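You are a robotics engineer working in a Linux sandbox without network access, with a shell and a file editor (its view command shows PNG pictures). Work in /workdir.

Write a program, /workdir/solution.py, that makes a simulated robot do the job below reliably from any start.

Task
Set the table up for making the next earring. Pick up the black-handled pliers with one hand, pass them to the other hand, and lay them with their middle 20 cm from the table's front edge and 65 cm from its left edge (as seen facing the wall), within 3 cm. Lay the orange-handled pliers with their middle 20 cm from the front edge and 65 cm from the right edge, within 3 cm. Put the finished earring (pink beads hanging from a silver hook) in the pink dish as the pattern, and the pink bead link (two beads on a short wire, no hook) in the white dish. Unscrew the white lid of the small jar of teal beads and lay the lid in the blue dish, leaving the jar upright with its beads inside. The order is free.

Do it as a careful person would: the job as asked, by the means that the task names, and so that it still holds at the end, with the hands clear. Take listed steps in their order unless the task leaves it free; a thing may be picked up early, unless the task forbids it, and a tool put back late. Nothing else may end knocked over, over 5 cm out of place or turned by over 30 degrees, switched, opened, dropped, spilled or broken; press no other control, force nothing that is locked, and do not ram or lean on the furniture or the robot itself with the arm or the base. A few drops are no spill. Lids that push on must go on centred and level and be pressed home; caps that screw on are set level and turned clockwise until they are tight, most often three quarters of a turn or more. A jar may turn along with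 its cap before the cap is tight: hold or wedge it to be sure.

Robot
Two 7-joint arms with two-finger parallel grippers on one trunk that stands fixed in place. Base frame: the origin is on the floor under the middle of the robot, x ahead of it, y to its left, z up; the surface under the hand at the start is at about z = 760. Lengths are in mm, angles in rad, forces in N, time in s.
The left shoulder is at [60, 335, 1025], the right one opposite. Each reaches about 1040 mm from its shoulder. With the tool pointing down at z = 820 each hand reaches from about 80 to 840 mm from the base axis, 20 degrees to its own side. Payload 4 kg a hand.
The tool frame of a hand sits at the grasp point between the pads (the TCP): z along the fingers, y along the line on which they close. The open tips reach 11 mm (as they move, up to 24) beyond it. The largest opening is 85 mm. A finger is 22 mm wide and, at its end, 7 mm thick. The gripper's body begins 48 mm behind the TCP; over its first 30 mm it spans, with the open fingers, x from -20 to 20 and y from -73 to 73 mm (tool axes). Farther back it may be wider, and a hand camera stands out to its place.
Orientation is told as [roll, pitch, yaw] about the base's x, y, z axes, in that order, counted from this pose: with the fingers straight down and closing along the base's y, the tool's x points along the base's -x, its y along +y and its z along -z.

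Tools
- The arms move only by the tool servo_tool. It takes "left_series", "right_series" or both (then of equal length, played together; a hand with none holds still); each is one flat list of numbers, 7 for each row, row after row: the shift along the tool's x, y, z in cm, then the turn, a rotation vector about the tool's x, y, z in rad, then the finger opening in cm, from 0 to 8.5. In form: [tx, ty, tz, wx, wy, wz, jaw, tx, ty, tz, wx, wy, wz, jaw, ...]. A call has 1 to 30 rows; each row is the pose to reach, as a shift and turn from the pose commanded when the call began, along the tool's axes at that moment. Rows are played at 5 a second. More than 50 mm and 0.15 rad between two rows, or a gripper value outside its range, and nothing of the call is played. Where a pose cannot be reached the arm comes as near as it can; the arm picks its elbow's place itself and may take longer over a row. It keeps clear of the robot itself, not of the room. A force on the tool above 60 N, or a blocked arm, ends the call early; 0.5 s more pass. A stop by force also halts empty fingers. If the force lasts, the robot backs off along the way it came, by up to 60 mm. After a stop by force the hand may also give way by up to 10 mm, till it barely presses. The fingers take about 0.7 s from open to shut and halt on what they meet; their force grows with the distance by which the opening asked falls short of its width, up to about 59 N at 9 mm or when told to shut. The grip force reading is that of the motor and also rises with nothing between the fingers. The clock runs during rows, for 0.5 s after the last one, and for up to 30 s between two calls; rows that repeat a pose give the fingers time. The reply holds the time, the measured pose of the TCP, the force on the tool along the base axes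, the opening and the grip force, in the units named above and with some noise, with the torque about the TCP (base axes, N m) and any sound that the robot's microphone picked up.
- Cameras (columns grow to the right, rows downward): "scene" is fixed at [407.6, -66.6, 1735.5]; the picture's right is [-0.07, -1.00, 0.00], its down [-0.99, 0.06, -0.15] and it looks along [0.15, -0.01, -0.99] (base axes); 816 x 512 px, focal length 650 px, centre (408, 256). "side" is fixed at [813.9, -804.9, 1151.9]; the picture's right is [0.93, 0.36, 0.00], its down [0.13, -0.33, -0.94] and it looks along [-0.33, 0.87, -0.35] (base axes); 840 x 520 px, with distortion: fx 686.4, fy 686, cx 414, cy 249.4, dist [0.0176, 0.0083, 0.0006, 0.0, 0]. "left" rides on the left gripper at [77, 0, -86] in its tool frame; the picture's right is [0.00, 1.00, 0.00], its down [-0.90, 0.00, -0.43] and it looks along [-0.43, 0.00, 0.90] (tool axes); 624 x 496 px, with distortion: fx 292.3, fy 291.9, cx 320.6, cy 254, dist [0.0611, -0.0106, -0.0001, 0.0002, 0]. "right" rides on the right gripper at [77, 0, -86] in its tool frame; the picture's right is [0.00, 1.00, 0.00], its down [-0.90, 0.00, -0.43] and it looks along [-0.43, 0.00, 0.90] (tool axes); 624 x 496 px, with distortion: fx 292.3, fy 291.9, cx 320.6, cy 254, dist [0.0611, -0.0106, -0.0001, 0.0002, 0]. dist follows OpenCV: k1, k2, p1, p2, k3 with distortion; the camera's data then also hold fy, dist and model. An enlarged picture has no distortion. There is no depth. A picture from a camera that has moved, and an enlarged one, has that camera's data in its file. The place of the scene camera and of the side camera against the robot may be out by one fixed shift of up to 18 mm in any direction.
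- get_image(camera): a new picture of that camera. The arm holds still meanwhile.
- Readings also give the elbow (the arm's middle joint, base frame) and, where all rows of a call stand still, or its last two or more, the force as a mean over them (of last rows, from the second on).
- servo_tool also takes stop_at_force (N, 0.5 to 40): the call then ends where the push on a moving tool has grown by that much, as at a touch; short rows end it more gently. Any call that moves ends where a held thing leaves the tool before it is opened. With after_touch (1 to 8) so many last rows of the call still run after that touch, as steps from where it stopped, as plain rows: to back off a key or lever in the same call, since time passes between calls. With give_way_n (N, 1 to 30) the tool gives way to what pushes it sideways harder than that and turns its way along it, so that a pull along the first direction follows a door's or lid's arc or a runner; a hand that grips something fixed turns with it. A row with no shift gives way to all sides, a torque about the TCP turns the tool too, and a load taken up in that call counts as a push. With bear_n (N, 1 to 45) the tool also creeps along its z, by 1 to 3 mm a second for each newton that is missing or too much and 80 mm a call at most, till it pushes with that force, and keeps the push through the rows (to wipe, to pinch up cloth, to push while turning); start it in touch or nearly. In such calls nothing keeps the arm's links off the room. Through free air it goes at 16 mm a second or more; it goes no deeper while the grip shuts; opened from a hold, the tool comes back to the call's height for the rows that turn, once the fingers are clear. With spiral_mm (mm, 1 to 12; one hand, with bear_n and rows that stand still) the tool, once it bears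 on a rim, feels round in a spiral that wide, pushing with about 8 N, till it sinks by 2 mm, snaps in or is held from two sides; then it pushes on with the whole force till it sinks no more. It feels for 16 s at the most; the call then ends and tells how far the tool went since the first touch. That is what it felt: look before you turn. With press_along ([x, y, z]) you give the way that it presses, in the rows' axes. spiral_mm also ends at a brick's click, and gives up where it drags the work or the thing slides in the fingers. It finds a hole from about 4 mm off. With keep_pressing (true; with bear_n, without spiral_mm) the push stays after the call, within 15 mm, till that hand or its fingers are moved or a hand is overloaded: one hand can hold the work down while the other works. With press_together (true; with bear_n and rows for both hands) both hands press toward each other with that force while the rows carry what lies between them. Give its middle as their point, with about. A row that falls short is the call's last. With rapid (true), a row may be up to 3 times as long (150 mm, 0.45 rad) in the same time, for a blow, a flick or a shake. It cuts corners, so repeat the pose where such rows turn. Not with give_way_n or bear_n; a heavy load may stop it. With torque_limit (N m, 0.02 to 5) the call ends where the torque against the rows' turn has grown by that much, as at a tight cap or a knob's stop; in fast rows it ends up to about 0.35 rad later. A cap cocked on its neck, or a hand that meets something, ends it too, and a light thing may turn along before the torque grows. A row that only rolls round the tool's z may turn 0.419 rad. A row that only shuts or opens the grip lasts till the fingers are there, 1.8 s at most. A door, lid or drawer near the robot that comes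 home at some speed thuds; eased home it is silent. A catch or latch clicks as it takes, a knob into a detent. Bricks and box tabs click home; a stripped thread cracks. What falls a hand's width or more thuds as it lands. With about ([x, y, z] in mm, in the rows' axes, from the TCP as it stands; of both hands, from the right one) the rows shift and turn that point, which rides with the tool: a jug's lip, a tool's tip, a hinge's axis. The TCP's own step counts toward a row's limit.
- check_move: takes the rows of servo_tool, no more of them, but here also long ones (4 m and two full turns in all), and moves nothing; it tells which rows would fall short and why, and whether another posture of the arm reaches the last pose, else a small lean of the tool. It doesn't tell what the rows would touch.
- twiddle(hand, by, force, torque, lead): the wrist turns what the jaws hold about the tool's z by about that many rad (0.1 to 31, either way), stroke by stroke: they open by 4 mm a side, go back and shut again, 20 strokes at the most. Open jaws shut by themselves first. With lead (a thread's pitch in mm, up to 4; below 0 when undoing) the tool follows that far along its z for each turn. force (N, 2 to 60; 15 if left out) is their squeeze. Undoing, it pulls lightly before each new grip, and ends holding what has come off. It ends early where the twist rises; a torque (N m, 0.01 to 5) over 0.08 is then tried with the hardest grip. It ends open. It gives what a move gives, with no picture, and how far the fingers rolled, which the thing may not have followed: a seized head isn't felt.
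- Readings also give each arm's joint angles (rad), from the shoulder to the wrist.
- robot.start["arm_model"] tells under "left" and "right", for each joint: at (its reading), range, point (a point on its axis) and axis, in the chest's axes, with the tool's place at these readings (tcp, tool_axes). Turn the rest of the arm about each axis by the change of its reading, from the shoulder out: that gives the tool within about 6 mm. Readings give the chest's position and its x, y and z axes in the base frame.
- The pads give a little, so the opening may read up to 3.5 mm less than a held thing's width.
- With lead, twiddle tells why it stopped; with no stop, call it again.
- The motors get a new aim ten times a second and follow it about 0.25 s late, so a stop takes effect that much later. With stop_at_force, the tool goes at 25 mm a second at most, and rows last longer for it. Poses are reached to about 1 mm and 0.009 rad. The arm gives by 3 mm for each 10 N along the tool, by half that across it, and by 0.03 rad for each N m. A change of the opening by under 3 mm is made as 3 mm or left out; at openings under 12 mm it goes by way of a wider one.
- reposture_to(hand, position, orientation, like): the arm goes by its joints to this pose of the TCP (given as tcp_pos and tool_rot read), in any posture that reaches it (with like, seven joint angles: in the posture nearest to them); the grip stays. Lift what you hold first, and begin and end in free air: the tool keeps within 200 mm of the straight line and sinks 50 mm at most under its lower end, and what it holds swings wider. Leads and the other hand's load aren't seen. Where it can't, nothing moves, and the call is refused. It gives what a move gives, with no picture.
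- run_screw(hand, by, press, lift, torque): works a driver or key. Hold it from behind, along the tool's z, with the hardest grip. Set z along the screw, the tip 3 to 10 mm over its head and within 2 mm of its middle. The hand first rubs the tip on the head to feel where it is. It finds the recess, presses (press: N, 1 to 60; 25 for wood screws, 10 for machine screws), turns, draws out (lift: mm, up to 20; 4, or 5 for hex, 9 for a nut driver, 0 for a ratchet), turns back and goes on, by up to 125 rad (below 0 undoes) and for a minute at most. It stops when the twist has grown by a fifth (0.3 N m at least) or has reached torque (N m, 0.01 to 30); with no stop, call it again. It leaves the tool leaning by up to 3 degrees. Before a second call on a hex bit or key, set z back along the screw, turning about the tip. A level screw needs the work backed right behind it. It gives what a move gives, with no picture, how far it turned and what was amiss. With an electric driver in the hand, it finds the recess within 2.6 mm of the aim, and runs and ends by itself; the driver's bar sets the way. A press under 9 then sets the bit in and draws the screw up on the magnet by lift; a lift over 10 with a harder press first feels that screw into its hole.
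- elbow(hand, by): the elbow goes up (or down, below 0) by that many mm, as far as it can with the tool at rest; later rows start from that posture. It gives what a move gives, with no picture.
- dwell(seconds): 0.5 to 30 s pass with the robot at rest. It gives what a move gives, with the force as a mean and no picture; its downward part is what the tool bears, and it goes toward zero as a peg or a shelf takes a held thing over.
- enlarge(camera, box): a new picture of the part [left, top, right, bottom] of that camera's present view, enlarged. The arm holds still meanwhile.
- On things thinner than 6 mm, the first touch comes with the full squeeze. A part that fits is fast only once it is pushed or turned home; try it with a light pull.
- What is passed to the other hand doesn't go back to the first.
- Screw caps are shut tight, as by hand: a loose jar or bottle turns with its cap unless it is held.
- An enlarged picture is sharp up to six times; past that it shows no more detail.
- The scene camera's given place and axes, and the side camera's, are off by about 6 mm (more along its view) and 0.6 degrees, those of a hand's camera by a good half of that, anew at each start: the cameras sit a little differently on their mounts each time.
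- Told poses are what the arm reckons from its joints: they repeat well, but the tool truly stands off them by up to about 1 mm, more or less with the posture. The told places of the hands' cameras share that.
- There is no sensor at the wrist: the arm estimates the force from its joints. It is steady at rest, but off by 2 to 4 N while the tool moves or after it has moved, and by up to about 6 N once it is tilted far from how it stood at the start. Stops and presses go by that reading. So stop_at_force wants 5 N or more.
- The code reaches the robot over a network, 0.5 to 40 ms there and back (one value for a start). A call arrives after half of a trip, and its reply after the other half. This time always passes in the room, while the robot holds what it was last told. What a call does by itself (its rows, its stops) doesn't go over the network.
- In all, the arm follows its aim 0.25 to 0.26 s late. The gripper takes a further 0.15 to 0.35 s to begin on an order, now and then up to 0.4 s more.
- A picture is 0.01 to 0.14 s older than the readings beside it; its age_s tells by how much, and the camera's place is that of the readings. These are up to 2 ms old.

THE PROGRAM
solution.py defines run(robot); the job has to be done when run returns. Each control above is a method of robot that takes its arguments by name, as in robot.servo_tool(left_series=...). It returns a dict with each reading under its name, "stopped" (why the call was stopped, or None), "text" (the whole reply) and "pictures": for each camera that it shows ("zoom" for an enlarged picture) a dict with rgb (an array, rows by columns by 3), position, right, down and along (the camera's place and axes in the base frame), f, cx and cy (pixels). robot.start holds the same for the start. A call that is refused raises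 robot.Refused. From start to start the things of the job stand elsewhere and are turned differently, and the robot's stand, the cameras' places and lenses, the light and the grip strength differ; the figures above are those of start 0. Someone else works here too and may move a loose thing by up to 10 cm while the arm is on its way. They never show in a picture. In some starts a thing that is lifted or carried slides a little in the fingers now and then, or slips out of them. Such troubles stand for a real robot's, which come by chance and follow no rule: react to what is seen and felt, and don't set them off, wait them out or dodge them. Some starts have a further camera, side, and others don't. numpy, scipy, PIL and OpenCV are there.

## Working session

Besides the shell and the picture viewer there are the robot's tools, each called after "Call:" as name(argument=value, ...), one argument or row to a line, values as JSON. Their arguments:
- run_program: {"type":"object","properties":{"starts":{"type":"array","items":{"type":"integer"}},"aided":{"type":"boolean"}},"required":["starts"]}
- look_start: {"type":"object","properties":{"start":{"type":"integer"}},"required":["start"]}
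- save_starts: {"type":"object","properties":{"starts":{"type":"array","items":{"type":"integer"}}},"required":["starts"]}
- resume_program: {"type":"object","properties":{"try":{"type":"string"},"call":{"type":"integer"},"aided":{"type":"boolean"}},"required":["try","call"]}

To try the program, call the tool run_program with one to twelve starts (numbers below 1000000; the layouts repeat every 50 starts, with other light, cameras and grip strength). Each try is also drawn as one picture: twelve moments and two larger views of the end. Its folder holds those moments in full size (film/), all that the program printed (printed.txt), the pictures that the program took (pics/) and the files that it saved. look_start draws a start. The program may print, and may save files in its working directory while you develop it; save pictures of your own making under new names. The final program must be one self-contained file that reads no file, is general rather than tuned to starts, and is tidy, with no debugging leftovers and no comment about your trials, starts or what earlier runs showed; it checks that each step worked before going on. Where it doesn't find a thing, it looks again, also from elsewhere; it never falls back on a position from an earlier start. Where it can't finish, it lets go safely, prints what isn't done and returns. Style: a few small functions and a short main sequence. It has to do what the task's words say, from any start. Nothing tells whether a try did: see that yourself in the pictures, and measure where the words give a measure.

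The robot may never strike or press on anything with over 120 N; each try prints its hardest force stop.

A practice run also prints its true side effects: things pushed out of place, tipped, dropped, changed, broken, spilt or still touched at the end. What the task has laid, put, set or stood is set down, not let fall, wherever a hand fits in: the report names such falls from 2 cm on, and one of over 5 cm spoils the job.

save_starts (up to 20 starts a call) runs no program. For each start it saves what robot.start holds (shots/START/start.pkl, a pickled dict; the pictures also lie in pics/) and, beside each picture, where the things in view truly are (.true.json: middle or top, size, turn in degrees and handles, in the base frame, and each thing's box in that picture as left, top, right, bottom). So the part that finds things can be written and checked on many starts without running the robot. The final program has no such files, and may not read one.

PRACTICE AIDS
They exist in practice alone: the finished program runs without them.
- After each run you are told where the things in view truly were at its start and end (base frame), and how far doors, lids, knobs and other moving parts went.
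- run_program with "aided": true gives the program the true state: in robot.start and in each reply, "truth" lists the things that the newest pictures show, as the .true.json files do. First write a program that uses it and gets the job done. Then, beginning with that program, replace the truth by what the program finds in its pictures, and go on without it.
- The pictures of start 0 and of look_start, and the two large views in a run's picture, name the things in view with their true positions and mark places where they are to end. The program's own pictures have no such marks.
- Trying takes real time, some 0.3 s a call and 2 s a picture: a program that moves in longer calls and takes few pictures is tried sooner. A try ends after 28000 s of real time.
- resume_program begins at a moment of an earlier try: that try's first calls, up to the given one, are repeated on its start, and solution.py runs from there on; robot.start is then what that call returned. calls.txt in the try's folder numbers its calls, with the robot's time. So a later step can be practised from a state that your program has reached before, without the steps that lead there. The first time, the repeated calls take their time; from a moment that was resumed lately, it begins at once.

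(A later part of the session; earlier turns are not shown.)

```bash
cd /workdir/dev; cat p1_motion.py
```

```text
"""Sets the table up for the next earring. Lengths in mm, angles in rad, base frame."""
import contextlib
import itertools
from collections import Counter, namedtuple

import cv2
import numpy as np
from scipy import ndimage
from scipy.optimize import least_squares, minimize
from scipy.spatial.transform import Rotation

TABLE = 760.0
UP = np.array([0.0, 0.0, 1.0])
UPPER_ARM, FOREARM, WRIST_TO_TCP, FOLDED, TRUNK_CLEARANCE = 420.8, 314.3, 309.5, 330.0, 150.0
JOINT_LIMITS = np.array([3.05, 2.2, 3.05, 2.53, 3.05, 2.04, 3.05])
FINGERS_DOWN = np.diag([1.0, -1.0, -1.0])
OPEN = 85.0
PAD_CORNER = 4.0
# The wall cabinet overhangs the table from this far behind the front edge, at this height.
CABINET_FRONT, CABINET_BOTTOM = 638.0, 215.0


ONLY = []  #DEV
KEPT = [0]  #DEV
np.set_printoptions(suppress=True, precision=2, linewidth=200)  #DEV
def log(*a):  #DEV
    print(*a, file=open('log.txt', 'a'))  #DEV
def keep(p):  #DEV
    import pickle  #DEV
    KEPT[0] += 1; log('pic', KEPT[0])  #DEV
    q = dict(p, rgb=cv2.imencode('.png', p['rgb'])[1])  #DEV
    if 'free' in q: q['free'] = cv2.imencode('.png', q['free'])[1]  #DEV
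    pickle.dump(q, open('p%03d.pkl' % KEPT[0], 'wb'))  #DEV


class Trouble(Exception):
    """A step went wrong in a way that a fresh look and another try may mend."""


# ---------------------------------------------------------------- geometry

def unit(angle):
    return np.array([np.cos(angle), np.sin(angle)])


def bearing(v):
    return np.arctan2(v[1], v[0])


def wrap(angle):
    return (angle + np.pi) % (2 * np.pi) - np.pi


def placed(points, xy, yaw):
    """Points of a thing's own plane, with the thing at `xy` and turned by `yaw`."""
    return xy + np.asarray(points, float) @ np.array([unit(yaw), unit(yaw + np.pi / 2)])


def along(corners, count):
    """Evenly spaced points on a polyline."""
    corners = np.asarray(corners, float)
    run = np.r_[0, np.cumsum(np.linalg.norm(np.diff(corners, axis=0), axis=1))]
    return np.stack([np.interp(np.linspace(0, run[-1], count), run, c) for c in corners.T], 1)


def above(xy, height):
    """The points at this height over the table."""
    xy = np.asarray(xy, float)[..., :2]
    return np.concatenate([xy, np.broadcast_to(TABLE + height, xy.shape[:-1])[..., None]], -1)


def attitude(heading, tilt, roll=0.0):
    """Tool axes with the camera's side facing `heading` and the fingers leaning that way by `tilt`."""
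    return Rotation.from_euler("ZYX", [heading, -tilt, roll]).as_matrix() @ FINGERS_DOWN


def angles_of(axes):
    return Rotation.from_matrix(axes @ FINGERS_DOWN).as_euler("ZYX") * [1, -1, 1]


def alike(pose, other):
    return np.linalg.norm(pose[0] - other[0]) < 30 and np.abs(pose[1] - other[1]).max() < 0.3


def tip_reach(opening):
    """How far the fingertips stand beyond the TCP."""
    return np.sqrt(57.15 ** 2 - (opening / 2 - 5.6) ** 2) - 32.85


def hand_boxes(opening):
    """The hand as boxes (x, y, z ranges) in the tool frame, from the fingertips back."""
    tip, half = tip_reach(opening), opening / 2
    finger = [[(-11, 11), (half, half + 7), (tip - 38, tip)],
              [(-8, 8), (half + 7, half + 14), (tip - 38, tip - 6)],
              [(-14, 14), (half + 2, half + 31), (tip - 58, tip - 38)],
              [(-19.5, 19.5), (half, half + 13), (tip - 60, tip - 41)],
              [(-19.5, 19.5), (0, half + 8), (-84, tip - 60)],
              [(-10, 10), (half + 8, 62 + half / 4), (-95, tip - 56)]]
    mirrored = [[x, (-y[1], -y[0]), z] for x, y, z in finger]
    body = [[(-32, 32), (-42, 42), (-103, -63)], [(-54, 38), (-38, 38), (-230, -85)],
            [(38, 99), (-15, 15), (-125, -84)], [(38, 81), (-47, 47), (-166, -140)]]
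    return np.array(finger + mirrored + body, float)


def box_points(boxes, count):
    return np.array([list(itertools.product(*np.linspace(b[:, 0], b[:, 1], count, axis=1))) for b in boxes])


# ---------------------------------------------------------------- arms

WRIST = [(-48, 48), (-48, 48), (-360, -230)]
BULK = box_points(np.r_[hand_boxes(OPEN)[-4:], [WRIST]], 3).reshape(-1, 3)


def turned_over(wrist):
    """The other set of wrist angles that gives the same pose."""
    return wrap(wrist * [1, -1, 1] + [np.pi, 0, np.pi])


class Arm:
    def __init__(self, robot, name, readings):
        self.robot, self.name, self.readings = robot, name, readings
        self.side = 1 if name == "left" else -1
        self.shoulder = np.array([60.0, 335.0 * self.side, 1025.0])
        self.signs = np.array([-self.side, 1, self.side, 1, self.side, 1, self.side])
        self.jaw = OPEN
        self.mount = np.zeros(4)
        self.load = None
        self.barred = []
        self.cabinet = np.inf

    def read(self, what):
        return np.array(self.readings[f"{self.name}_{what}"])

    @property
    def position(self):
        return self.read("tcp_pos")

    @property
    def axes(self):
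        return Rotation.from_euler("xyz", self.read("tool_rot")).as_matrix() @ np.diag([-1.0, 1.0, -1.0])

    @property
    def pose(self):
        return self.position, self.axes

    @property
    def gripping(self):
        return self.read("grip_force") > 8

    def outward(self, point):
        return bearing(point[:2] - self.shoulder[:2])

    def ducked(self, position, axes):
        """The pose, drawn back as far as it takes to keep the hand clear of the wall cabinet."""
        x, _, z = (position + BULK @ axes.T).T
        over = np.max(x - self.cabinet - 2 * np.maximum(TABLE + CABINET_BOTTOM - z, 0), initial=0)
        return position - [over, 0, 0], axes

    def spread(self, position, axes):
        """The pose, put farther ahead where the arm would have to fold tightly and swing its elbow."""
        x, y, z = position - WRIST_TO_TCP * axes[:, 2] - self.shoulder
        return position + [max(np.sqrt(max((FOLDED - 10) ** 2 - y ** 2 - z ** 2, 0)) - x, 0), 0, 0], axes

    def raised(self, position, axes):
        return self.ducked(above(position, max(position[2] - TABLE, 200)), axes)

    def posture(self, position, axes):
        """Joint angles for this pose with the elbow up and far from the limits, and the room left."""
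        wrist = position - WRIST_TO_TCP * axes[:, 2]
        span = np.linalg.norm(wrist - self.shoulder)
        barred = any(alike((position, axes), pose) for pose in self.barred)
        if barred or wrist[0] < TRUNK_CLEARANCE or not FOLDED < span < UPPER_ARM + FOREARM - 8:
            return None, -1.0
        line = (wrist - self.shoulder) / span
        out = np.cross(UP, line) / np.hypot(*line[:2])
        foot = (span ** 2 + UPPER_ARM ** 2 - FOREARM ** 2) / (2 * span)
        options = []
        for swivel in (0.3, 0.7, -0.1):
            off = np.cos(swivel) * np.cross(line, out) + np.sin(swivel) * self.side * out
            elbow = foot * line + np.sqrt(UPPER_ARM ** 2 - foot ** 2) * off
            upper, fore, hinge = elbow / UPPER_ARM, (span * line - elbow) / FOREARM, np.cross(off, line)
            frames = [np.stack([np.cross(hinge, z), hinge, z], 1) for z in (upper, fore)]
            first, last = Rotation.from_matrix([frames[0], frames[1].T @ axes * [-1, -1, 1]]).as_euler("ZYZ")
            for hand in (last, turned_over(last)):
                options.append(np.r_[first, np.arccos(upper @ fore), hand])
        room = [min(np.min(JOINT_LIMITS - np.abs(q)), 0.6) - 0.01 * k for k, q in enumerate(options)]
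        return options[int(np.argmax(room))] * self.signs, max(room)

    def pose_at(self, joints):
        joints = joints * self.signs
        upper = Rotation.from_euler("ZYZ", joints[:3])
        fore = upper * Rotation.from_euler("Y", joints[3])
        hand = fore * Rotation.from_euler("ZYZ", joints[4:])
        reach = upper.apply(UPPER_ARM * UP) + fore.apply(FOREARM * UP) + hand.apply(WRIST_TO_TCP * UP)
        return self.shoulder + reach, hand.as_matrix() * [-1, -1, 1]

    def rows(self, poses):
        """servo_tool's rows for (position, axes, opening) triples."""
        here, axes = self.position, self.axes
        rows, turn = [], np.zeros(3)
        for p, a, jaw in poses:
            short = Rotation.from_matrix(axes.T @ a).as_rotvec()
            long = short * (1 - 2 * np.pi / max(np.linalg.norm(short), 1e-9))
            turn = min(short, long, key=lambda v: np.linalg.norm(v - turn))
            rows += [*(axes.T @ (p - here) / 10), *turn, jaw / 10]
        return {f"{self.name}_series": [float(v) for v in rows]}

    def line(self, position, axes, step, winding=0, start=None):
        """Poses on the straight way to this one, at most `step` apart."""
        origin, first = (start or self.pose)[0], angles_of((start or self.pose)[1])
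        turn = wrap(angles_of(axes) - first)
        turn[0] -= 2 * np.pi * winding * np.sign(turn[0])
        count = int(max(np.linalg.norm(position - origin) / step, np.linalg.norm(turn) / 0.13)) + 1
        for count in (count, 2 * count, 4 * count):
            way = [(origin + t * (position - origin), attitude(*(first + t * turn)))
                   for t in np.arange(1, count + 1) / count]
            poses = [(*self.ducked(*self.spread(*pose)), self.jaw) for pose in way]
            if np.linalg.norm(np.diff([origin] + [pose[0] for pose in poses], axis=0), axis=1).max() < 46:
                break
        return poses

    def sweep(self, position, axes):
        """Poses on the way that the joints would take, high over the table; it unwinds a twisted wrist."""
        high = self.raised(position, axes)
        here, there = self.read("joint angles"), self.posture(*high)[0]
        if there is None:
            return self.line(position, axes, 40.0)
        poses, error = [self.pose], self.position - self.pose_at(here)[0]
        for t in np.linspace(0, 1, 300):
            p, a = self.pose_at(here + t * (there - here))
            p, a = self.ducked(np.maximum(p + (1 - t) * error, [-np.inf, -np.inf, TABLE + 170]), a)
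            if t == 1 or np.linalg.norm(p - poses[-1][0]) > 30 or np.linalg.norm(a - poses[-1][1]) > 0.14:
                poses.append((p, a, self.jaw))
        return poses[1:] + self.line(position, axes, 40.0, start=high)

    def play(self, poses, **options):
        """Moves through the poses; tells whether a touch that was asked for ended the move."""
        for k in range(0, len(poses), 22):
            reply = self.robot.servo_tool(**self.rows(poses[k:k + 22]), **options)
            self.readings.update(reply)
            log('  %6.1f' % reply['clock'], self.name, self.position.round(1), (self.position - poses[k:k + 22][-1][0]).round(1), np.degrees(angles_of(self.axes)).round(), 'F', self.read('ft_force'), 'T', self.read('torque'), 'jaw', self.read('opening'), self.read('grip_force'), self.read('joint angles')[4:], reply['stopped'] or '', reply.get('sound', ''))  #DEV
            if reply["stopped"] and "as much as was asked" in reply["stopped"]:
                return True
            if reply["stopped"]:
                raise Trouble(reply["stopped"])
        return False

    def move(self, position, axes=None, step=30.0, **options):
        poses = self.line(position, self.axes if axes is None else axes, step)
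        touched = self.play(poses + poses[-1:], **options)
        if not touched and np.linalg.norm(self.position - poses[-1][0]) > 8:
            self.barred.append(poses[-1][:2])
            raise Trouble("the hand fell short")
        return touched

    def grip(self, opening):
        self.jaw = opening
        self.play([(self.position, self.axes, opening)] * 3)

    def holds(self, width):
        return self.gripping and max(width - 5, 5) < self.read("opening") < width + min(width / 2, 6)

    def in_reach(self, poses):
        text = self.robot.check_move(**self.rows(poses))["text"]
        if "fall short" in text: log('check', self.name, text)  #DEV
        return "fall short" not in text

    def follow(self, poses, sequel):
        """Takes this way if it is open; tells whether the hand got to its end and can go on from there."""
        if not self.in_reach(poses[::-1][::len(poses) // 20 + 1][::-1] + sequel):
            return False
        self.play(poses + poses[-1:])
        return alike(self.pose, poses[-1]) and (not sequel or self.in_reach(sequel))

    def travel(self, position, axes, then=()):
        """Goes through free air to a pose from which the poses `then` can follow."""
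        sequel = [(p, a, self.jaw) for p, a in then]
        middle = (np.array([520.0, 50.0 + 220 * self.side, 990.0]), attitude(0.0, 0.2))
        if self.read("elbow")[2] < self.shoulder[2] + 75:
            self.readings.update(self.robot.elbow(hand=self.name, by=200))
            log('elbow', self.readings['clock'], self.read('elbow'), self.read('joint angles'), self.readings['stopped'])  #DEV
        for attempt in range(3):
            if attempt:
                log('detour', attempt)  #DEV
                self.play(self.line(*self.raised(*self.pose), 40.0))
                if attempt == 2:
                    self.play(self.sweep(*middle))
                    self.unwind()
                if self.follow(self.sweep(position, axes), sequel):
                    return
            if any(self.follow(self.line(position, axes, 40.0, winding), sequel) for winding in (0, 1)):
                return
        self.barred.append((position, axes))
        raise Trouble("a pose is out of reach")

    def unwind(self):
        """Where the wrist has come to bend backward, straightens it, turns it over and returns to the pose."""
        joints = self.read("joint angles")
        poses = [(*self.pose_at(np.r_[joints[:5], bend, joints[6]]), self.jaw)
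                 for bend in np.arange(joints[5], -0.3, 0.1)]
        if poses:
            self.play(poses + poses[-1:])
            joints = self.read("joint angles")
            with contextlib.suppress(self.robot.Refused):
                self.readings.update(self.robot.reposture_to(
                    hand=self.name, position=self.position.tolist(), orientation=self.read("tool_rot").tolist(),
                    like=np.r_[joints[:4], turned_over(joints[4:])].tolist()))
            log('unwound', self.readings['clock'], joints, self.read('joint angles'), self.readings['stopped'])  #DEV
            self.play(poses[::-1] + poses[:1])

    def lower(self, position, slow_from=6.0, end=-6.0):
        """Goes down till it touches or is at `end`; gives the height reached. Heights count from `position`."""
        if self.position[2] > position[2] + 45:
            self.play(self.line(position + 40 * UP, self.axes, 30.0))
        quick = self.line(position + slow_from * UP, self.axes, 4.5)
        slow = [(position + height * UP, self.axes, self.jaw) for height in np.arange(slow_from - 1.3, end, -1.3)]
        self.play(quick + slow, stop_at_force=6)
        return self.position[2] - position[2]

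    def rise(self, by):
        poses = self.line(self.position + by * UP, self.axes, 30.0)
        self.play(poses + poses[-1:])

    def solids(self):
        boxes = hand_boxes(self.read("opening")) + [-1.0, 1.0]
        return list(self.position + box_points(boxes, 4) @ self.axes.T)
```

```bash
cd /workdir/dev; cat p5_handle.py
```

```text
# ---------------------------------------------------------------- taking and putting

# A way to hold a thing: the pads' lowest corner in the thing's own frame, the hand's heading against the
# thing's yaw, its tilt, the width between the pads, and the opening with which the hand comes and goes.
Hold = namedtuple("Hold", "corner turn tilt width opening")
# A hand with such a hold, with the thing at `xy`, turned by `yaw` and `lift` over the table.
Plan = namedtuple("Plan", "cost arm hold xy yaw lift")
YAWS = np.linspace(-np.pi, np.pi, 24, endpoint=False)


def hand_pose(hold, xy, yaw, lift):
    axes = attitude(yaw + hold.turn, hold.tilt)
    corner = above(placed(hold.corner[:2], xy, yaw), lift + hold.corner[2])
    return corner - axes @ [-11, 0, tip_reach(hold.width)], axes


def bead_holds(name):
    """Beads are taken by the one away from the hook, just over the pads' corner; the squarer, the surer."""
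    tilts = np.arange(0.15, 1.0, 0.1)
    leans = list(zip(tilts, np.interp(tilts, [0.15, 0.35, 0.55, 0.75, 0.95], [3.2, 2.1, 0.7, -0.5, -1.2])))
    for end, skew in itertools.product((0, np.pi), (0, 0.12, -0.12, 0.25, -0.25, 0.5, -0.5, 0.9, -0.9)):
        upright = 9.0 if name == "link" else 3.2 if end else 18.8
        for tilt, ahead in leans + [(0.0, upright)]:
            hold = Hold((*([-3, 0] - ahead * unit(end + skew)), 0), end + skew, tilt, BEAD_WIDTH, 14 + 10 * abs(skew))
            yield 0.5 * tilt + 2.5 * min(tilt, 0.75) ** 2 + (3.5 + 5 * np.sin(2 * tilt)) * abs(skew), hold


def handle_hold(name, side, index, toward_nose, tilt, depth=0.0):
    """Pliers are taken by one handle."""
    handle = PLIERS[name].handle * [1, side] - [0, side * (name == "orange pliers")]
    turn = bearing(handle[index - 1] - handle[index + 1]) + np.pi * (not toward_nose)
    return Hold((*(handle[index] - (0.75 - tilt) * 15 * unit(turn)), -depth), turn, tilt, 10.0, 26.0)


def pliers_holds(name):
    for side, index, toward_nose, tilt in itertools.product((1, -1), (8, 10), (True, False), (0.3, 0.55, 0.75)):
        yield 0.4 * tilt, handle_hold(name, side, index, toward_nose, tilt)


def outline(name):
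    """Points that cover a thing, in its own plane."""
    if name in PLIERS:
        half = along([(PLIERS[name].nose, 5), (0, 0), *PLIERS[name].handle], 40)
        lines = np.concatenate([half, half * [1, -1]])
    else:
        lines = np.concatenate([unit(YAWS).T * radius for radius in (6, 17)])
    return np.concatenate([lines + 5 * unit(angle) for angle in YAWS[::4]])


def carried_solids(arm):
    if arm.load is None:
        return []
    name, hold = arm.load
    position, axes = hand_pose(hold, np.zeros(2), 0.0, 0.0)
    cube = np.array(list(itertools.product((-5, 5), (-5, 5), (-3, 14))))
    points = above(outline(name), 0)[:, None] + cube
    return list(arm.position + (points - position) @ axes @ arm.axes.T)


def approach(plan):
    """The poses to look from, to hover at and to work at.

    Beads are looked at from straight above, where it doesn't matter what they lie on."""
    position, axes = hand_pose(*plan[2:])
    point = above(placed(plan.hold.corner[:2], plan.xy, plan.yaw), plan.lift)
    if plan.hold.width == BEAD_WIDTH and not plan.arm.load:
        sight = sight_pose(point, axes, back=plan.hold.tilt)
    else:
        sight = sight_pose(point, attitude(plan.yaw + plan.hold.turn, min(plan.hold.tilt, 0.75)))
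    return plan.arm.ducked(*sight), plan.arm.ducked(position + CARRY * UP, axes), (position, axes)


def awkwardness(arm, point, heading):
    return 0.08 * wrap(heading - arm.outward(point)) ** 2


def choose(bench, plans, inertia):
    """The cheapest plan within reach, counting what the hand would come near and how far it has to turn."""
    crowding = bench.ground.crowding(plans[0].xy, bench.places)
    points = {opening: box_points(hand_boxes(opening), 7).reshape(-1, 3) for opening in {p.hold.opening for p in plans}}

    def cost(plan):
        position, axes = hand_pose(*plan[2:])
        awkward = awkwardness(plan.arm, position, plan.yaw + plan.hold.turn)
        sight = approach(plan)[0]
        shift = min(np.linalg.norm(sight[0] - plan.arm.position) / 2000, 0.2)
        shift += inertia * (not alike(sight, plan.arm.pose))
        blocked = 2 * sum(alike((position, axes), pose) for pose in bench.blocked)
        return plan.cost + awkward + shift + blocked + crowding(position + points[plan.hold.opening] @ axes.T)

    for plan in sorted((p._replace(cost=cost(p)) for p in plans), key=lambda p: p.cost):
        position, axes = hand_pose(*plan[2:])
        clear = np.allclose(plan.arm.ducked(position + 20 * UP, axes)[0][:2], position[:2])
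        if clear and all(plan.arm.posture(*pose)[1] > 0.12 for pose in approach(plan)):
            log('plan %.2f' % plan.cost, plan.arm.name, np.round(plan.hold.corner, 1), np.round(plan.hold[1:], 2), np.round(plan.xy, 1), round(np.degrees(plan.yaw)))  #DEV
            return plan
    raise Trouble("no way to reach it")


def line_up(bench, plans, watched):
    """Plans, looks again from the planned approach, and plans anew, till the plan stands; then hovers."""
    for attempt in range(5):
        plan = choose(bench, plans(), inertia=0.6 * attempt)
        sight, hover, work = approach(plan)
        if attempt and alike(sight, plan.arm.pose):
            plan.arm.jaw = plan.arm.jaw if plan.arm.load else plan.hold.opening
            plan.arm.travel(*hover, then=[work])
            return plan
        bench.bring(plan.arm, sight, then=[hover, work])
        if watched is None:
            bench.glance(plan.arm, plan.xy)
        elif not bench.spot(plan.arm, watched, bench.places[watched].xy):
            bench.find(watched, [plan.arm] if plan.arm.load else None)
    raise Trouble("things keep moving")


def close_on(arm, width):
    opening = arm.jaw
    arm.grip(max(width - 9, 2.5))
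    if not arm.holds(width):
        arm.grip(opening)
        raise Trouble("the fingers closed on nothing")


def pick(bench, name, holds, arm_costs):
    """Takes the thing from the table; gives the arm that has it."""
    def plans():
        seen = bench.places[name]
        return [Plan(cost + extra, arm, hold, seen.xy, seen.yaw, 0.0)
                for cost, hold in holds for arm, extra in arm_costs.items()]

    plan = line_up(bench, plans, name)
    arm, hold = plan.arm, plan.hold
    growth = tip_reach(hold.width) - tip_reach(hold.opening)
    height = arm.lower(hand_pose(*plan[2:])[0] - growth * UP)
    if height > 2:
        bench.blocked.append(hand_pose(*plan[2:]))
    if height > 14:
        raise Trouble("something is in the way")
    arm.rise(growth + 0.3)
    if name in BEADS:  #DEV
        bench.close_up(arm, bench.picture(arm), arm.position + arm.axes @ [-8, 0, 22], 40)  #DEV
        log('pose', repr((KEPT[0], name, arm.position.tolist(), arm.read('tool_rot').tolist(), float(arm.read('opening')), plan.xy.tolist(), float(plan.yaw), float(hold.tilt), float(hold.turn))))  #DEV
    close_on(arm, hold.width)
    arm.load = (name, hold)
    bench.ground.erase(placed(outline(name), plan.xy, plan.yaw))
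    arm.rise(CARRY)
    return arm


def release(bench, plan):
    arm, (name, _) = plan.arm, plan.arm.load
    arm.load = None
    arm.grip(plan.hold.opening)
    bench.places[name] = Seen(plan.xy, plan.yaw, 1.0)
    arm.rise(CARRY)


def set_down(bench, plan):
    """Lowers the load till it touches and lets go; a push would squeeze beads out, so they stop just short."""
    name, position = plan.arm.load[0], hand_pose(*plan[2:])[0]
    dangling = 16 * (name in BEADS)
    if plan.arm.lower(position, 6 + dangling, 3.4 if name in BEADS else -6) > 12 + dangling:
        raise Trouble("something is in the way")
    plan.arm.rise(0.6)
    release(bench, plan)


def miss(name, xy, yaw, goal):
    """How far the thing's middle is from the goal, at the most."""
    middles = PLIERS[name].middles if name in PLIERS else [(0, 0)]
    return np.linalg.norm(placed(middles, xy, yaw) - goal, axis=1).max()


def layings(bench, name, goal, slack):
    """Poses (cost, xy, yaw) that bring the thing's middle to within `slack` of the goal."""
    crowding = bench.ground.crowding(goal, bench.places)
    middle, points = PLIERS[name].middles.mean(0) if name in PLIERS else np.zeros(2), outline(name)
    for yaw, *offset in itertools.product(YAWS, *[np.linspace(-slack, slack, 11)] * 2):
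        xy = goal + placed(offset - middle, 0, yaw)
        share = miss(name, xy, yaw, goal) / slack
        if share <= 1:
            yield 0.7 * share ** 3 + 2 * crowding(above(placed(points, xy, yaw), 0)), xy, yaw


def lay(bench, arm, goal, slack, dearest=6.5, yaw_cost=lambda yaw: 0):
    """Lays the arm's load on free table at the goal."""
    name, hold = arm.load
    hold, lift = hold._replace(opening=hold.width + 9), max(-hold.corner[2], 0)
    plan = line_up(bench, lambda: [Plan(cost + yaw_cost(yaw), arm, hold, xy, yaw, lift)
                                   for cost, xy, yaw in layings(bench, name, goal, slack)], None)
    if plan.cost > dearest:
        raise Trouble("there is no room to lay it like this")
    set_down(bench, plan)


def set_aside(bench, arm, **options):
    """Lays the arm's load where both hands can reach it."""
    lay(bench, arm, bench.table_point(260, 760, 1), 90, **options)


def over_dish(bench, arm, dish, lift, middle=(0, 0)):
    """Brings the arm's load over the middle of a dish."""
    _, hold = arm.load
    holds = [hold._replace(tilt=tilt) for tilt in {hold.tilt, 0.15, 0.35, 0.55, 0.75}]
    return line_up(bench, lambda: [
        Plan(2 * abs(h.tilt - hold.tilt), arm, h, bench.places[dish].xy - placed(middle, 0, yaw), yaw, lift)
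        for h in holds for yaw in YAWS], dish)
```

```bash
cd /workdir/dev; cat p6_steps.py
```

```text
# ---------------------------------------------------------------- the steps
# Each step first looks whether its part of the job stands done and says so; if not, it makes one try.

# The pliers go within SLACK of their goal; a dish nearer to it than DISH_CLEARANCE is slid, by LEEWAY at most.
SLACK, DISH_CLEARANCE, LEEWAY = 22.0, 65.0, 44.0
DISH_HOLD = Hold((-11, 0, 8), 0, 0.2, 20.0, 20.0)


def contents(bench, dish):
    """The pairs of beads that lie in the dish, by their kind; in doubt, a pair is of the kind that belongs there."""
    arm = bench.find(dish)
    xy = bench.places[dish].xy
    picture = bench.close_up(arm, bench.picture(arm), above(xy, DISH_FLOOR), 90)
    pairs = bead_pairs(picture, xy, least_hook=0.3 if dish == BEADS["earring"] else 0.5)
    log('in dish', [(n, (s.xy - xy).round(1).tolist(), round(float(s.score), 2)) for n, s in pairs])  #DEV
    return {kind: seen for kind, seen in pairs if np.linalg.norm(seen.xy - xy) < 30}


def reaches(arm, xy):
    return any(all(arm.posture(above(xy, height), attitude(arm.outward(xy), tilt))[1] > 0.15 for height in (20, 150))
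               for tilt in (0.15, 0.35, 0.75))


def sort_beads(bench, name):
    """Puts the earring or the link in its dish; if the other of the two lies there, that one is moved first."""
    dish = BEADS[name]
    if name in bench.history:
        pairs = contents(bench, dish)
        if list(pairs) == [name]:
            return True
        del bench.history[name]
        for stray in pairs.keys() - {name}:
            bench.history.pop(stray, None)
            bench.places[stray] = pairs[stray]
            sort_beads(bench, stray)
    if dish not in bench.places:
        bench.find(dish)
    bench.find(name)
    if np.linalg.norm(bench.places[name].xy - bench.places[dish].xy) < 30:
        bench.history[name] = "sorted"
        return True
    costs = {arm: 0 if reaches(arm, bench.places[dish].xy) else 3 for arm in bench.arms}
    arm = pick(bench, name, list(bead_holds(name)), costs)
    if reaches(arm, bench.places[dish].xy):
        set_down(bench, over_dish(bench, arm, dish, DISH_FLOOR, middle=(5 * (name == "earring"), 0)))
        bench.history[name] = "sorted"
    else:
        set_aside(bench, arm)
    return False


def slide_dish(bench, dish, goal):
    """Draws a dish a little away from a goal, with the fingertips inside it; once only, unless it is moved since."""
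    xy = bench.places[dish].xy
    left_at, drawn = bench.history.get(dish, (np.inf, 0.0))
    if np.linalg.norm(xy - left_at) < 20:
        return
    distance = min(DISH_CLEARANCE + 15 - np.linalg.norm(xy - goal), LEEWAY)
    crowding = bench.ground.crowding(xy, {n: s for n, s in bench.places.items() if n != dish})
    rim = above(DISH_RADIUS * unit(YAWS).T, 0)
    way = min((yaw for yaw in YAWS if np.linalg.norm(drawn + distance * unit(yaw)) < LEEWAY + 0.1),
              key=lambda yaw: crowding(rim + [*(xy + distance * unit(yaw)), 0])
              - np.linalg.norm(xy + distance * unit(yaw) - goal) / 10)
    plan = line_up(bench, lambda: [Plan(0, arm, DISH_HOLD, bench.places[dish].xy, yaw, 0.0)
                                   for arm in bench.arms for yaw in (way, way + np.pi)], dish)
    if np.linalg.norm(plan.xy - xy) > 8:
        return
    arm, position, shift = plan.arm, hand_pose(*plan[2:])[0], distance * unit(way)
    bench.history[dish] = (xy, drawn)
    arm.move(position + 30 * UP)
    if not arm.move(position, step=3, stop_at_force=6):
        bench.history[dish] = (xy + shift, drawn + shift)
        arm.move(position + [*(shift + 11 * unit(way)), 0], step=4)
        arm.move(position + [*shift, 0])
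    arm.rise(CARRY)
    bench.find(dish)


def make_room(bench, goal):
    """Looks at the goal, and slides a dish that stands on it just far enough."""
    bench.glance(bench.look(goal), goal)
    for dish in 3 * DISHES:
        if dish in bench.places and np.linalg.norm(bench.places[dish].xy - goal) < DISH_CLEARANCE:
            slide_dish(bench, dish, goal)


def meeting(giver, taker, hold, place):
    """The plan for the taking hand that leaves both arms the most room, with the pliers' middle over `place`."""
    name, given = giver.load

    def room(plan):
        poses = [(giver, hand_pose(given, *plan[3:]))] + [(taker, pose) for pose in approach(plan)]
        return min(arm.posture(*pose)[1] for arm, pose in poses) - 0.1 * abs(wrap(plan.yaw + giver.side * np.pi / 2))

    middle = PLIERS[name].middles[0]
    return max((Plan(0, taker, hold, place - placed(middle, 0, yaw), yaw, CARRY) for yaw in YAWS), key=room)


def hand_over(bench, giver):
    """The other hand takes the pliers by their free handle, in the air; gives that hand's arm."""
    name, given = giver.load
    taker, place = bench.other(giver), bench.table_point(230, 750, 1)
    hold = handle_hold(name, -np.sign(given.corner[1]), 5, False, 0.65, depth=3)._replace(opening=32.0)
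    plan = meeting(giver, taker, hold, place)
    xy, yaw, lift = plan[3:]
    bench.bring(giver, hand_pose(given, xy, yaw, lift))
    sight, hover, work = approach(plan)
    taker.travel(*sight, then=[hover, work])
    seen = fit_pliers(View(bench.picture(taker), place, 110, 0.6, lift + 7), name, xy, yaw)
    log('in hand', (seen.xy - xy).round(1), np.degrees(wrap(seen.yaw - yaw)).round(1), seen.score)  #DEV
    if seen.score < 0.35 or not giver.holds(given.width):
        raise Trouble("the pliers are not where the hand should have them")
    position, axes = hand_pose(hold, seen.xy, seen.yaw, lift)
    taker.jaw = hold.opening
    taker.move(position + 45 * (UP - axes[:, 2]) / 2, axes)
    if taker.move(position, step=4, stop_at_force=6):
        raise Trouble("the second hand met something")
    close_on(taker, hold.width)
    giver.load, taker.load = None, (name, hold)
    bench.history[name] = taker
    giver.grip(given.opening)
    back = giver.position - 70 * giver.axes[:, 2]
    giver.move(back if giver.in_reach([(back, giver.axes, giver.jaw)]) else giver.position + 30 * UP)
    return taker


def pass_pliers(bench, name, goal):
    """Takes, passes and lays the pliers; if they lie badly for that, the first hand only turns them this time."""
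    giving = [handle_hold(name, side, index, True, 0.75) for side in (1, -1) for index in (11, 12)]
    holds = [(0, hold) for hold in giving] + [(5 + cost, hold) for cost, hold in pliers_holds(name)]
    first = bench.history.get("first hand")
    costs = {arm: 20 * (arm is not first) if first else arm.side > 0 for arm in bench.arms}
    giver = bench.history["first hand"] = pick(bench, name, holds, costs)
    if giver.load[1] in giving:
        lay(bench, hand_over(bench, giver), goal, SLACK, dearest=4.2)
    else:
        set_aside(bench, giver, yaw_cost=lambda yaw: abs(wrap(yaw + giver.side * np.pi / 2)))


def lay_pliers(bench, name, side, passing=False):
    goal = bench.table_point(200, 650, side)
    taker = bench.history.get(name)
    if taker:
        bench.find(name)
        seen = bench.places[name]
        log('pliers off by', miss(name, seen.xy, seen.yaw, goal))  #DEV
        if miss(name, seen.xy, seen.yaw, goal) < SLACK + 3:
            return True
    make_room(bench, goal)
    bench.find(name)
    if passing and not taker:
        pass_pliers(bench, name, goal)
    else:
        arms = [taker] if passing else bench.arms
        arm = pick(bench, name, list(pliers_holds(name)), {arm: 0.2 * (arm.side != side) for arm in arms})
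        bench.history[name] = arm
        lay(bench, arm, goal, SLACK)
    return False


JAR_HOLD = Hold((-5.5, 0, 2), 0, 0.95, 46.0, 66.0)
LID_HOLD = Hold((-2, 0, 3), 0, 0.6, 45.0, 57.0)
LID_LIFT = JAR_HEIGHT - LID_HEIGHT


def stroke(xy, heading, lift=LID_LIFT):
    """The poses of one stroke that turns the lid anticlockwise."""
    return [hand_pose(LID_HOLD, xy, heading + turn, lift) for turn in np.linspace(-0.5, 0.5, 10)]


def lid_sight(xy, heading):
    return sight_pose(above(xy, LID_LIFT), attitude(heading, LID_HOLD.tilt))


def hold_jar(bench):
    """One hand takes the jar low down, from a side that leaves the other hand room to turn the lid."""
    def turning_cost(arm, xy, heading):
        poses = [lid_sight(xy, heading), *stroke(xy, heading)[::3], *stroke(xy, heading, LID_LIFT + CARRY)[::3]]
        return awkwardness(arm, xy, heading) + 20 * any(arm.posture(*pose)[1] < 0.1 for pose in poses)

    def plans():
        xy = bench.places["jar"].xy
        return [Plan(turning_cost(bench.other(arm), xy, yaw + np.pi), arm, JAR_HOLD, xy, yaw, 0.0)
                for arm in bench.arms for yaw in YAWS]

    plan = line_up(bench, plans, "jar")
    if plan.arm.move(hand_pose(*plan[2:])[0], step=4.5, stop_at_force=6):
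        raise Trouble("something is in the way")
    close_on(plan.arm, JAR_HOLD.width)
    return plan


def held_lid(bench, arm, xy):
    """The middle of the lid on the jar that the other hand holds at `xy`."""
    picture = bench.picture(arm)
    view = View(dict(picture, free=np.ones_like(picture["free"])), xy, 45, grain(picture), JAR_HEIGHT)
    for seen in rings(view, LID_RADIUS, 0.33):
        log('lid', [((seen.xy - xy).round(1), seen.score)])  #DEV
        if np.linalg.norm(seen.xy - xy) < 12:
            return seen.xy
    raise Trouble("the lid is not where it should be")


def unscrew(bench):
    """Turns the lid stroke by stroke till a light pull lifts it; gives the arm that then has it."""
    held = hold_jar(bench)
    arm, heading = bench.other(held.arm), held.yaw + np.pi
    sight = lid_sight(held.xy, heading)
    arm.travel(*sight, then=stroke(held.xy, heading)[::3])
    xy = held_lid(bench, arm, held.xy)
    position, axes = stroke(xy, heading)[0]
    arm.jaw = LID_HOLD.opening
    arm.move(position + 35 * UP, axes)
    if arm.move(position, step=4, stop_at_force=6):
        raise Trouble("the hand met something over the lid")
    bench.history["jar"] = "loosened"
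    for count in range(24):
        poses = stroke(xy, heading, LID_LIFT + 0.4 * count)
        close_on(arm, LID_HOLD.width)
        offset = arm.position - poses[0][0]
        arm.play([(position + offset, axes, arm.jaw) for position, axes in poses[1:]])
        if not arm.move(arm.position + 14 * UP, step=1.5, stop_at_force=8) and arm.holds(LID_HOLD.width):
            arm.load = ("lid", LID_HOLD)
            arm.move(arm.position + 20 * UP - 30 * arm.axes[:, 2])
            arm.move(*sight)
            return arm
        arm.grip(LID_HOLD.opening)
        arm.play([(position, axes, arm.jaw) for position, axes in poses[::-1]])
    raise Trouble("the lid does not come off")


def lid_in_dish(bench, arm):
    xy = bench.places["blue dish"].xy
    picture = bench.picture(arm)
    lids = find_lids(picture, xy, 45, DISH_FLOOR + LID_HEIGHT)
    log('lid in dish', [((s.xy - xy).round(1), s.score) for s in lids])  #DEV
    return any(np.linalg.norm(seen.xy - xy) < 20 for seen in lids)


def move_lid(bench):
    """Brings the lid to the blue dish: from the jar, or from the table if it has come to lie there."""
    if "jar" in bench.history:
        if lid_in_dish(bench, bench.find("blue dish")):
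            return True
        jar = bench.places["jar"].xy
        if bench.spot(bench.look(jar, least_tilt=0.75), "jar", jar):
            del bench.history["jar"]
    if "jar" in bench.history:
        bench.find("lid")
        holds = [(tilt, Hold((*(-(2 if tilt > 0.5 else 7) * unit(turn)), 0), turn, tilt, 45.0, 57.0))
                 for turn in YAWS for tilt in (0.3, 0.6)]
        arm = pick(bench, "lid", holds, dict.fromkeys(bench.arms, 0))
    else:
        bench.find("blue dish")
        bench.find("jar")
        arm = unscrew(bench)
    plan = over_dish(bench, arm, "blue dish", DISH_FLOOR + 12)
    arm.lower(hand_pose(*plan[2:])[0])
    release(bench, plan._replace(hold=plan.hold._replace(opening=50.0)))
    return False


STEPS = {
    "put the earring in the pink dish": lambda bench: sort_beads(bench, "earring"),
    "put the bead link in the white dish": lambda bench: sort_beads(bench, "link"),
    "lay the orange pliers": lambda bench: lay_pliers(bench, "orange pliers", -1),
    "pass and lay the black pliers": lambda bench: lay_pliers(bench, "black pliers", 1, passing=True),
    "unscrew the lid and lay it in the blue dish": move_lid}


# ---------------------------------------------------------------- the job

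def clear_hands(bench):
    """Sets down whatever is still held and brings both hands out of the way."""
    for arm in sorted(bench.arms, key=lambda arm: -arm.position[2]):
        if arm.load and arm.gripping:
            set_aside(bench, arm)
        elif arm.load:
            bench.places[arm.load[0]] = Seen(arm.position[:2], 0.0, 0.0)
        arm.load = None
        bench.park(arm)
    return True


def let_go(bench):
    """The last resort: a load goes straight down till something bears it, and is left there."""
    for arm in bench.arms:
        if arm.load:
            arm.play(arm.line(above(arm.position, 0), arm.axes, 4.0), stop_at_force=6)
        arm.load = None
        bench.withdraw(arm)


def attempt(bench, step):
    try:
        return step(bench)
    except (Trouble, bench.robot.Refused) as trouble:
        log('TROUBLE', trouble)  #DEV
        print("Interrupted:", trouble)
        return None


def free_hands(bench):
    if not any(attempt(bench, clear_hands) for _ in range(3)):
        attempt(bench, let_go)


def persist(bench, step):
    """Repeats a step till it finds its part done; after a trouble the hands are freed first."""
    log('=====', {v: k for k, v in STEPS.items()}.get(step, 'survey'))  #DEV
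    for _ in range(7):
        done = attempt(bench, step)
        if done:
            return True
        if done is None:
            free_hands(bench)
    return False


def at_rest(bench):
    """Whether the dishes and the pliers lie as they did when this was last asked."""
    before, bench.stock = bench.stock, take_stock(bench, [*DISHES, *PLIERS])
    return bool(before) and all(
        np.linalg.norm(seen.xy - before[name].xy) < 5 and abs(wrap(seen.yaw - before[name].yaw)) < 0.1
        for name, seen in bench.stock.items() if name in before)


def run(robot):
    bench, undone = Bench(robot), list(STEPS)
    if persist(bench, survey):
        # Later rounds check that all still stands and mend what doesn't, till nothing moves during one.
        for _ in range(4):
            bench.searches += 1
            undone = [name for name, step in STEPS.items() if not persist(bench, step)]
            if attempt(bench, at_rest):
                break
    free_hands(bench)
    for name in undone:
        print("Not done:", name)
```

```bash
cd /workdir/dev; cat p4_bench.py; cat build.py
```

```text
# ---------------------------------------------------------------- the table and what is on it

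CARRY = 85.0
CAMERA = np.array([77.0, 0.0, -86.0])
# Places to search, from the table's left and front edges: a grid, then a wider one between its points.
SEARCH = [*itertools.product((640, 860, 420, 1080), (180, 390, 600)),
          *itertools.product((1190, 970, 750, 530, 310), (490, 280))]


def sight_pose(point, axes, back=0.0):
    """The pose from which the hand's camera sees the point just past the fingers, or looking `back` between them."""
    ray, camera = axes @ np.insert(unit(np.pi / 2 + np.clip(back, 0.175, 0.7)), 1, 0), axes @ CAMERA
    return point + ray * (CARRY + 25 + camera[2]) / ray[2] - camera, axes


class Ground:
    """A map, in cells of 1 mm, of how high the things seen by the hands' cameras may be."""
    ORIGIN = np.array([-400, -1400])

    def __init__(self):
        self.heights = np.zeros((2000, 2800), np.uint8)

    def patch(self, centre, radius):
        x, y = np.rint(centre[:2]).astype(int) - self.ORIGIN
        return self.heights[x - radius:x + radius + 1, y - radius:y + radius + 1]

    def note(self, picture, centre, rounds):
        view = View(picture, np.rint(centre), 170, 1.0, 3)
        inner = ndimage.binary_erosion(view.valid, iterations=5)
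        tone = np.where(view.valid[..., None], view.tone, 0)
        marks = np.abs(tone - blur(tone, 2)).max(2) > 0.07
        coloured = np.uint8(np.ptp(blur(tone, 1), axis=2) > 0.25) & (tone.max(2) > -0.9)
        bulky = cv2.morphologyEx(coloured, cv2.MORPH_OPEN, disc(9))
        heights = np.max([4 * marks, 12 * (coloured | (tone.max(2) < -0.9)), 65 * bulky], 0)
        for xy in rounds:
            heights[view.near(xy, DISH_RADIUS + 6)] = 0
        self.patch(centre, 170)[inner] = heights[inner]

    def erase(self, points):
        for xy in points:
            self.patch(xy, 6)[:] = 0

    def crowding(self, centre, places):
        """A function that tells how much a set of points near `centre` gets in the way of things."""
        guess = self.patch(centre, 260).astype(np.float32)
        corner = np.rint(centre[:2]) - 260
        xy = corner + np.moveaxis(np.indices(guess.shape), 0, -1)
        sure = np.minimum(guess, 20)
        for name, seen in places.items():
            r = np.linalg.norm(xy - seen.xy, axis=-1)
            if name in DISHES:
                sure[r < 41] = np.interp(r[r < 41], [25, 38], [DISH_FLOOR, DISH_HEIGHT])
            elif name == "jar":
                sure[r < 24] = JAR_HEIGHT
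        layers = np.stack([cv2.dilate(image, disc(margin)) for image, margin in
                           ((sure, 1), (sure, 4), (sure, 10), (guess, 6))], -1)

        def cost(points):
            points = points[points[:, 2] < TABLE + 70]
            x, y = np.clip(np.rint(points[:, :2] - corner).astype(int), 0, 520).T
            depth = (layers[x, y] - np.maximum(points[:, 2:] - TABLE, 0)).max(0, initial=0)
            return np.minimum(depth / 8, 1) @ [3.0, 0.8, 0.2, 0.3]
        return cost


class Bench:
    """The robot at its table, and where the things were last seen."""

    def __init__(self, robot):
        readings = dict(robot.start)
        self.robot = robot
        self.arms = [Arm(robot, name, readings) for name in ("left", "right")]
        self.ground = Ground()
        self.corners, self.places, self.history, self.stock = {}, {}, {}, {}
        self.blocked, self.fruitless, self.searches = [], Counter(), 2

    def other(self, arm):
        return self.arms[arm is self.arms[0]]

    def table_point(self, from_front, from_side, side):
        """The point this far from the front edge and from the left (1) or right (-1) edge."""
        inward = bearing(self.corners[-side] - self.corners[side])
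        return self.corners[side] + from_side * unit(inward) + from_front * unit(inward + side * np.pi / 2)

    def withdraw(self, arm):
        """Frees an empty hand from whatever is between its fingers and lifts it."""
        if arm.load is None and arm.read("grip_force") > 3:
            arm.grip(min(arm.read("opening") + 14, OPEN))
        if arm.position[2] < TABLE + CARRY + 10:
            arm.rise(TABLE + CARRY + 25 - arm.position[2])

    def park(self, arm):
        position = np.array([430.0, 50 + 520 * arm.side, 1040])
        if np.linalg.norm(arm.position - position) > 20:
            self.withdraw(arm)
            arm.jaw = arm.jaw if arm.load else OPEN
            arm.travel(position, attitude(1.2 * arm.side, 0.44))
            arm.unwind()

    def bring(self, arm, pose, then=()):
        """Makes way for this arm and brings it to a pose over the table."""
        self.park(self.other(arm))
        self.withdraw(arm)
        arm.jaw = arm.jaw if arm.load else OPEN
        arm.travel(*pose, then=then)

    def picture(self, arm, enlarged=None):
        """What the hand's camera sees, or the part `enlarged` of that; the hands are masked out."""
        if enlarged is None:
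            picture = self.robot.get_image(camera=arm.name)["pictures"][arm.name]
        else:
            picture = self.robot.enlarge(camera=arm.name, box=[int(b) for b in enlarged])["pictures"]["zoom"]
        # The camera's told place strays a little from the hand's, and it is the hand that has to meet things.
        picture = remount(dict(picture, position=arm.position + arm.axes @ CAMERA), arm.mount)
        solids = arm.solids()[:13] + self.other(arm).solids() + carried_solids(arm)
        picture = dict(picture, free=uncovered(picture, solids))
        keep(picture)  #DEV
        return picture

    def close_up(self, arm, picture, point, size):
        """An enlarged picture of `size` round a point of the hand's present picture."""
        half = size * picture["f"] / ((point - picture["position"]) @ picture["along"]) * np.array([0.63, 0.5])
        centre = np.clip(project(picture, point), half, picture["rgb"].shape[1::-1] - half)
        return self.picture(arm, [*(centre - half), *(centre + half)])

    def glance(self, arm, xy):
        """Takes a picture and notes the dishes and the clutter round `xy`."""
        picture = self.picture(arm)
        dishes = [(name, seen) for name, seen in find_dishes(picture, xy, 190) if name in DISHES]
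        self.places.update(dishes[::-1])
        self.ground.note(picture, xy, [seen.xy for _, seen in dishes])
        log('glance', arm.name, xy.round(), [(n, s.xy.round(1).tolist(), round(float(s.score), 2)) for n, s in dishes])  #DEV
        return picture

    def look_pose(self, arm, xy, least_tilt, aside):
        """A pose to look from; toward the back, where tall things stand, the hand leans in from the front."""
        if xy[0] > self.corners[1][0] + 520:
            least_tilt, aside = max(least_tilt, 0.55), 0.0
        options = itertools.product((0, 0.6, -0.6, 1.2, -1.2, 1.8, -1.8), (0.35, 0.55, 0.75, 0.95, 1.1))
        for turn, tilt in sorted(options, key=lambda option: 0.2 * abs(option[0] - aside) + option[1]):
            pose = arm.ducked(*sight_pose(above(xy, 0), attitude(arm.outward(xy) + turn, tilt)))
            if tilt >= least_tilt and arm.posture(*pose)[1] > 0.12:
                return pose
        return None

    def look(self, xy, arms=None, least_tilt=0.0, aside=0.0):
        """Brings the handiest camera over a place, if need be turned `aside`; gives its arm."""
        def effort(arm):
            return np.linalg.norm(arm.shoulder[:2] - xy) - 150 * (arm.position[2] < 1020)

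        for arm in sorted(arms or self.arms, key=effort):
            pose = self.look_pose(arm, xy, least_tilt, aside)
            if pose:
                self.bring(arm, pose)
                return arm
        return None

    def spot(self, arm, name, xy):
        """The thing, if the hand's camera shows it from where it is."""
        picture = self.glance(arm, xy)
        found = recognise(name, picture, xy, 190)
        if name in BEADS:
            specks = [s for s in found if s.score > 0.08 or s.score > 0.04 and np.linalg.norm(s.xy - xy) < 12]
            found = self.tell_beads(arm, picture, name, sorted(specks, key=lambda s: np.linalg.norm(s.xy - xy)))
        elif name == "jar":
            # Glare on the glass can hide the beads, so it also counts where an earlier view put the jar.
            found = [seen for seen in found if shows_teal(picture, seen.xy)
                     or name in self.places and np.linalg.norm(seen.xy - self.places[name].xy) < 30]
        log('spot', name, [(s.xy.round(1).tolist(), round(np.degrees(s.yaw)), round(float(s.score), 2)) for s in found])  #DEV
        if found:
            self.places[name] = found[0]
        return found[0] if found else None

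    def tell_beads(self, arm, picture, name, specks):
        """Enlarges the specks till one is the thing; once the other pair of beads is sorted, any pair left is."""
        filled = [self.places[dish].xy for other, dish in BEADS.items()
                  if other != name and other in self.history and dish in self.places]
        for speck in [s for s in specks if all(np.linalg.norm(s.xy - xy) > DISH_RADIUS for xy in filled)][:4]:
            pairs = bead_pairs(self.close_up(arm, picture, above(speck.xy, 3), 76), speck.xy)
            pairs = {name if filled else kind: seen for kind, seen in pairs
                     if all(np.linalg.norm(seen.xy - xy) > DISH_RADIUS for xy in filled)}
            self.places.update(pairs)
            if name in pairs:
                return [pairs[name]]
        return []

    def overview(self, names):
        """Where the fixed camera suggests these things are, short of the stores under the cabinet."""
        for arm in self.arms:
            if arm.load is None:
                self.park(arm)
        picture = self.robot.get_image(camera="scene")["pictures"]["scene"]
        keep(picture)  #DEV
        middle, back = self.table_point(380, 750, 1), self.table_point(CABINET_FRONT + 30, 750, 1)[0]
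        return {name: [seen for seen in recognise(name, picture, middle, 560) if seen.xy[0] < back] for name in names}

    def leads(self, name):
        """Places to look for a thing: where it was, where the fixed camera suggests, then all over."""
        if name in self.places:
            yield self.places[name].xy
        if self.fruitless[name] < self.searches:
            for seen in self.overview([name])[name][:4]:
                yield seen.xy
            for from_side, from_front in SEARCH:
                yield self.table_point(from_front, from_side, 1)

    def find(self, name, arms=None):
        """Looks at the thing from close by, in each new search from another side; gives the arm that is over it."""
        for xy in self.leads(name):
            for _ in range(3):
                arm = self.look(xy, arms, 0.75 * (name == "jar"), aside=(0, 0.6, -0.6)[self.fruitless[name] % 3])
                seen = arm and self.spot(arm, name, xy)
                if not seen:
                    break
                if np.linalg.norm(seen.xy - xy) < 60:
                    return arm
                xy = seen.xy
        self.places.pop(name, None)
        self.fruitless[name] += 1
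        raise Trouble(f"the {name} was not found")


def calibrate(bench, arm, corner):
    """Checks the hand's camera against its fingertips, seen before bare table; gives a picture of the corner."""
    axes = attitude(arm.side * np.pi / 2, 0.44)
    for from_front, from_side in ((135, 70), (135, 150), (160, 230), (135, 70)):
        arm.travel(above(corner + [from_front, -from_side * arm.side], 235) - axes @ CAMERA, axes)
        picture, opening = bench.picture(arm), float(arm.read("opening"))
        tips = {side: bench.close_up(arm, picture, arm.position + arm.axes @ [0, side * opening / 2, 11], 34)
                for side in (-1, 1)}
        mount = fit_mount(tips, arm.position, arm.axes, opening)
        log('mount', mount)  #DEV
        if np.all(np.abs(mount) < [10, 10, 20, 0.025]):
            arm.mount = mount
            break
    return remount(picture, arm.mount)


def take_stock(bench, names):
    return {name: found[0] for name, found in bench.overview(names).items() if found}


def survey(bench):
    """Measures the table's front corners with the hands' cameras, and takes stock of the things."""
    for arm in bench.arms:
        bench.park(arm)
    for arm in bench.arms:
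        arm.mount = np.zeros(4)
        rough = table_corner(bench.picture(arm), np.array([300.0, 50 + 750 * arm.side]), arm.side, 220)
        if rough is None:
            raise Trouble("the table's corner was not found")
        exact = table_corner(calibrate(bench, arm, rough), rough, arm.side, 40)
        bench.corners[arm.side] = rough if exact is None else exact
        bench.park(arm)
    for arm in bench.arms:
        arm.cabinet = bench.table_point(CABINET_FRONT, 750, 1)[0]
    bench.places.update(take_stock(bench, [*DISHES, *PLIERS, "jar"]))
    return True
import sys,os
only=[a for a in sys.argv[1:] if a!='final']
s=''.join(open(f'/workdir/dev/{f}').read() for f in sorted(os.listdir('/workdir/dev')) if f[0]=='p' and f[1].isdigit() and f.endswith('.py'))
if 'final' in sys.argv:
    s=''.join(l for l in s.splitlines(True) if '#DEV' not in l)
    while '\n\n\n\n' in s: s=s.replace('\n\n\n\n','\n\n\n')
else: s=s.replace('ONLY = []','ONLY = %r'%only)
open('/workdir/solution.py','w').write(s); compile(s,'s','exec'); print(len(s.splitlines()),'lines')
```

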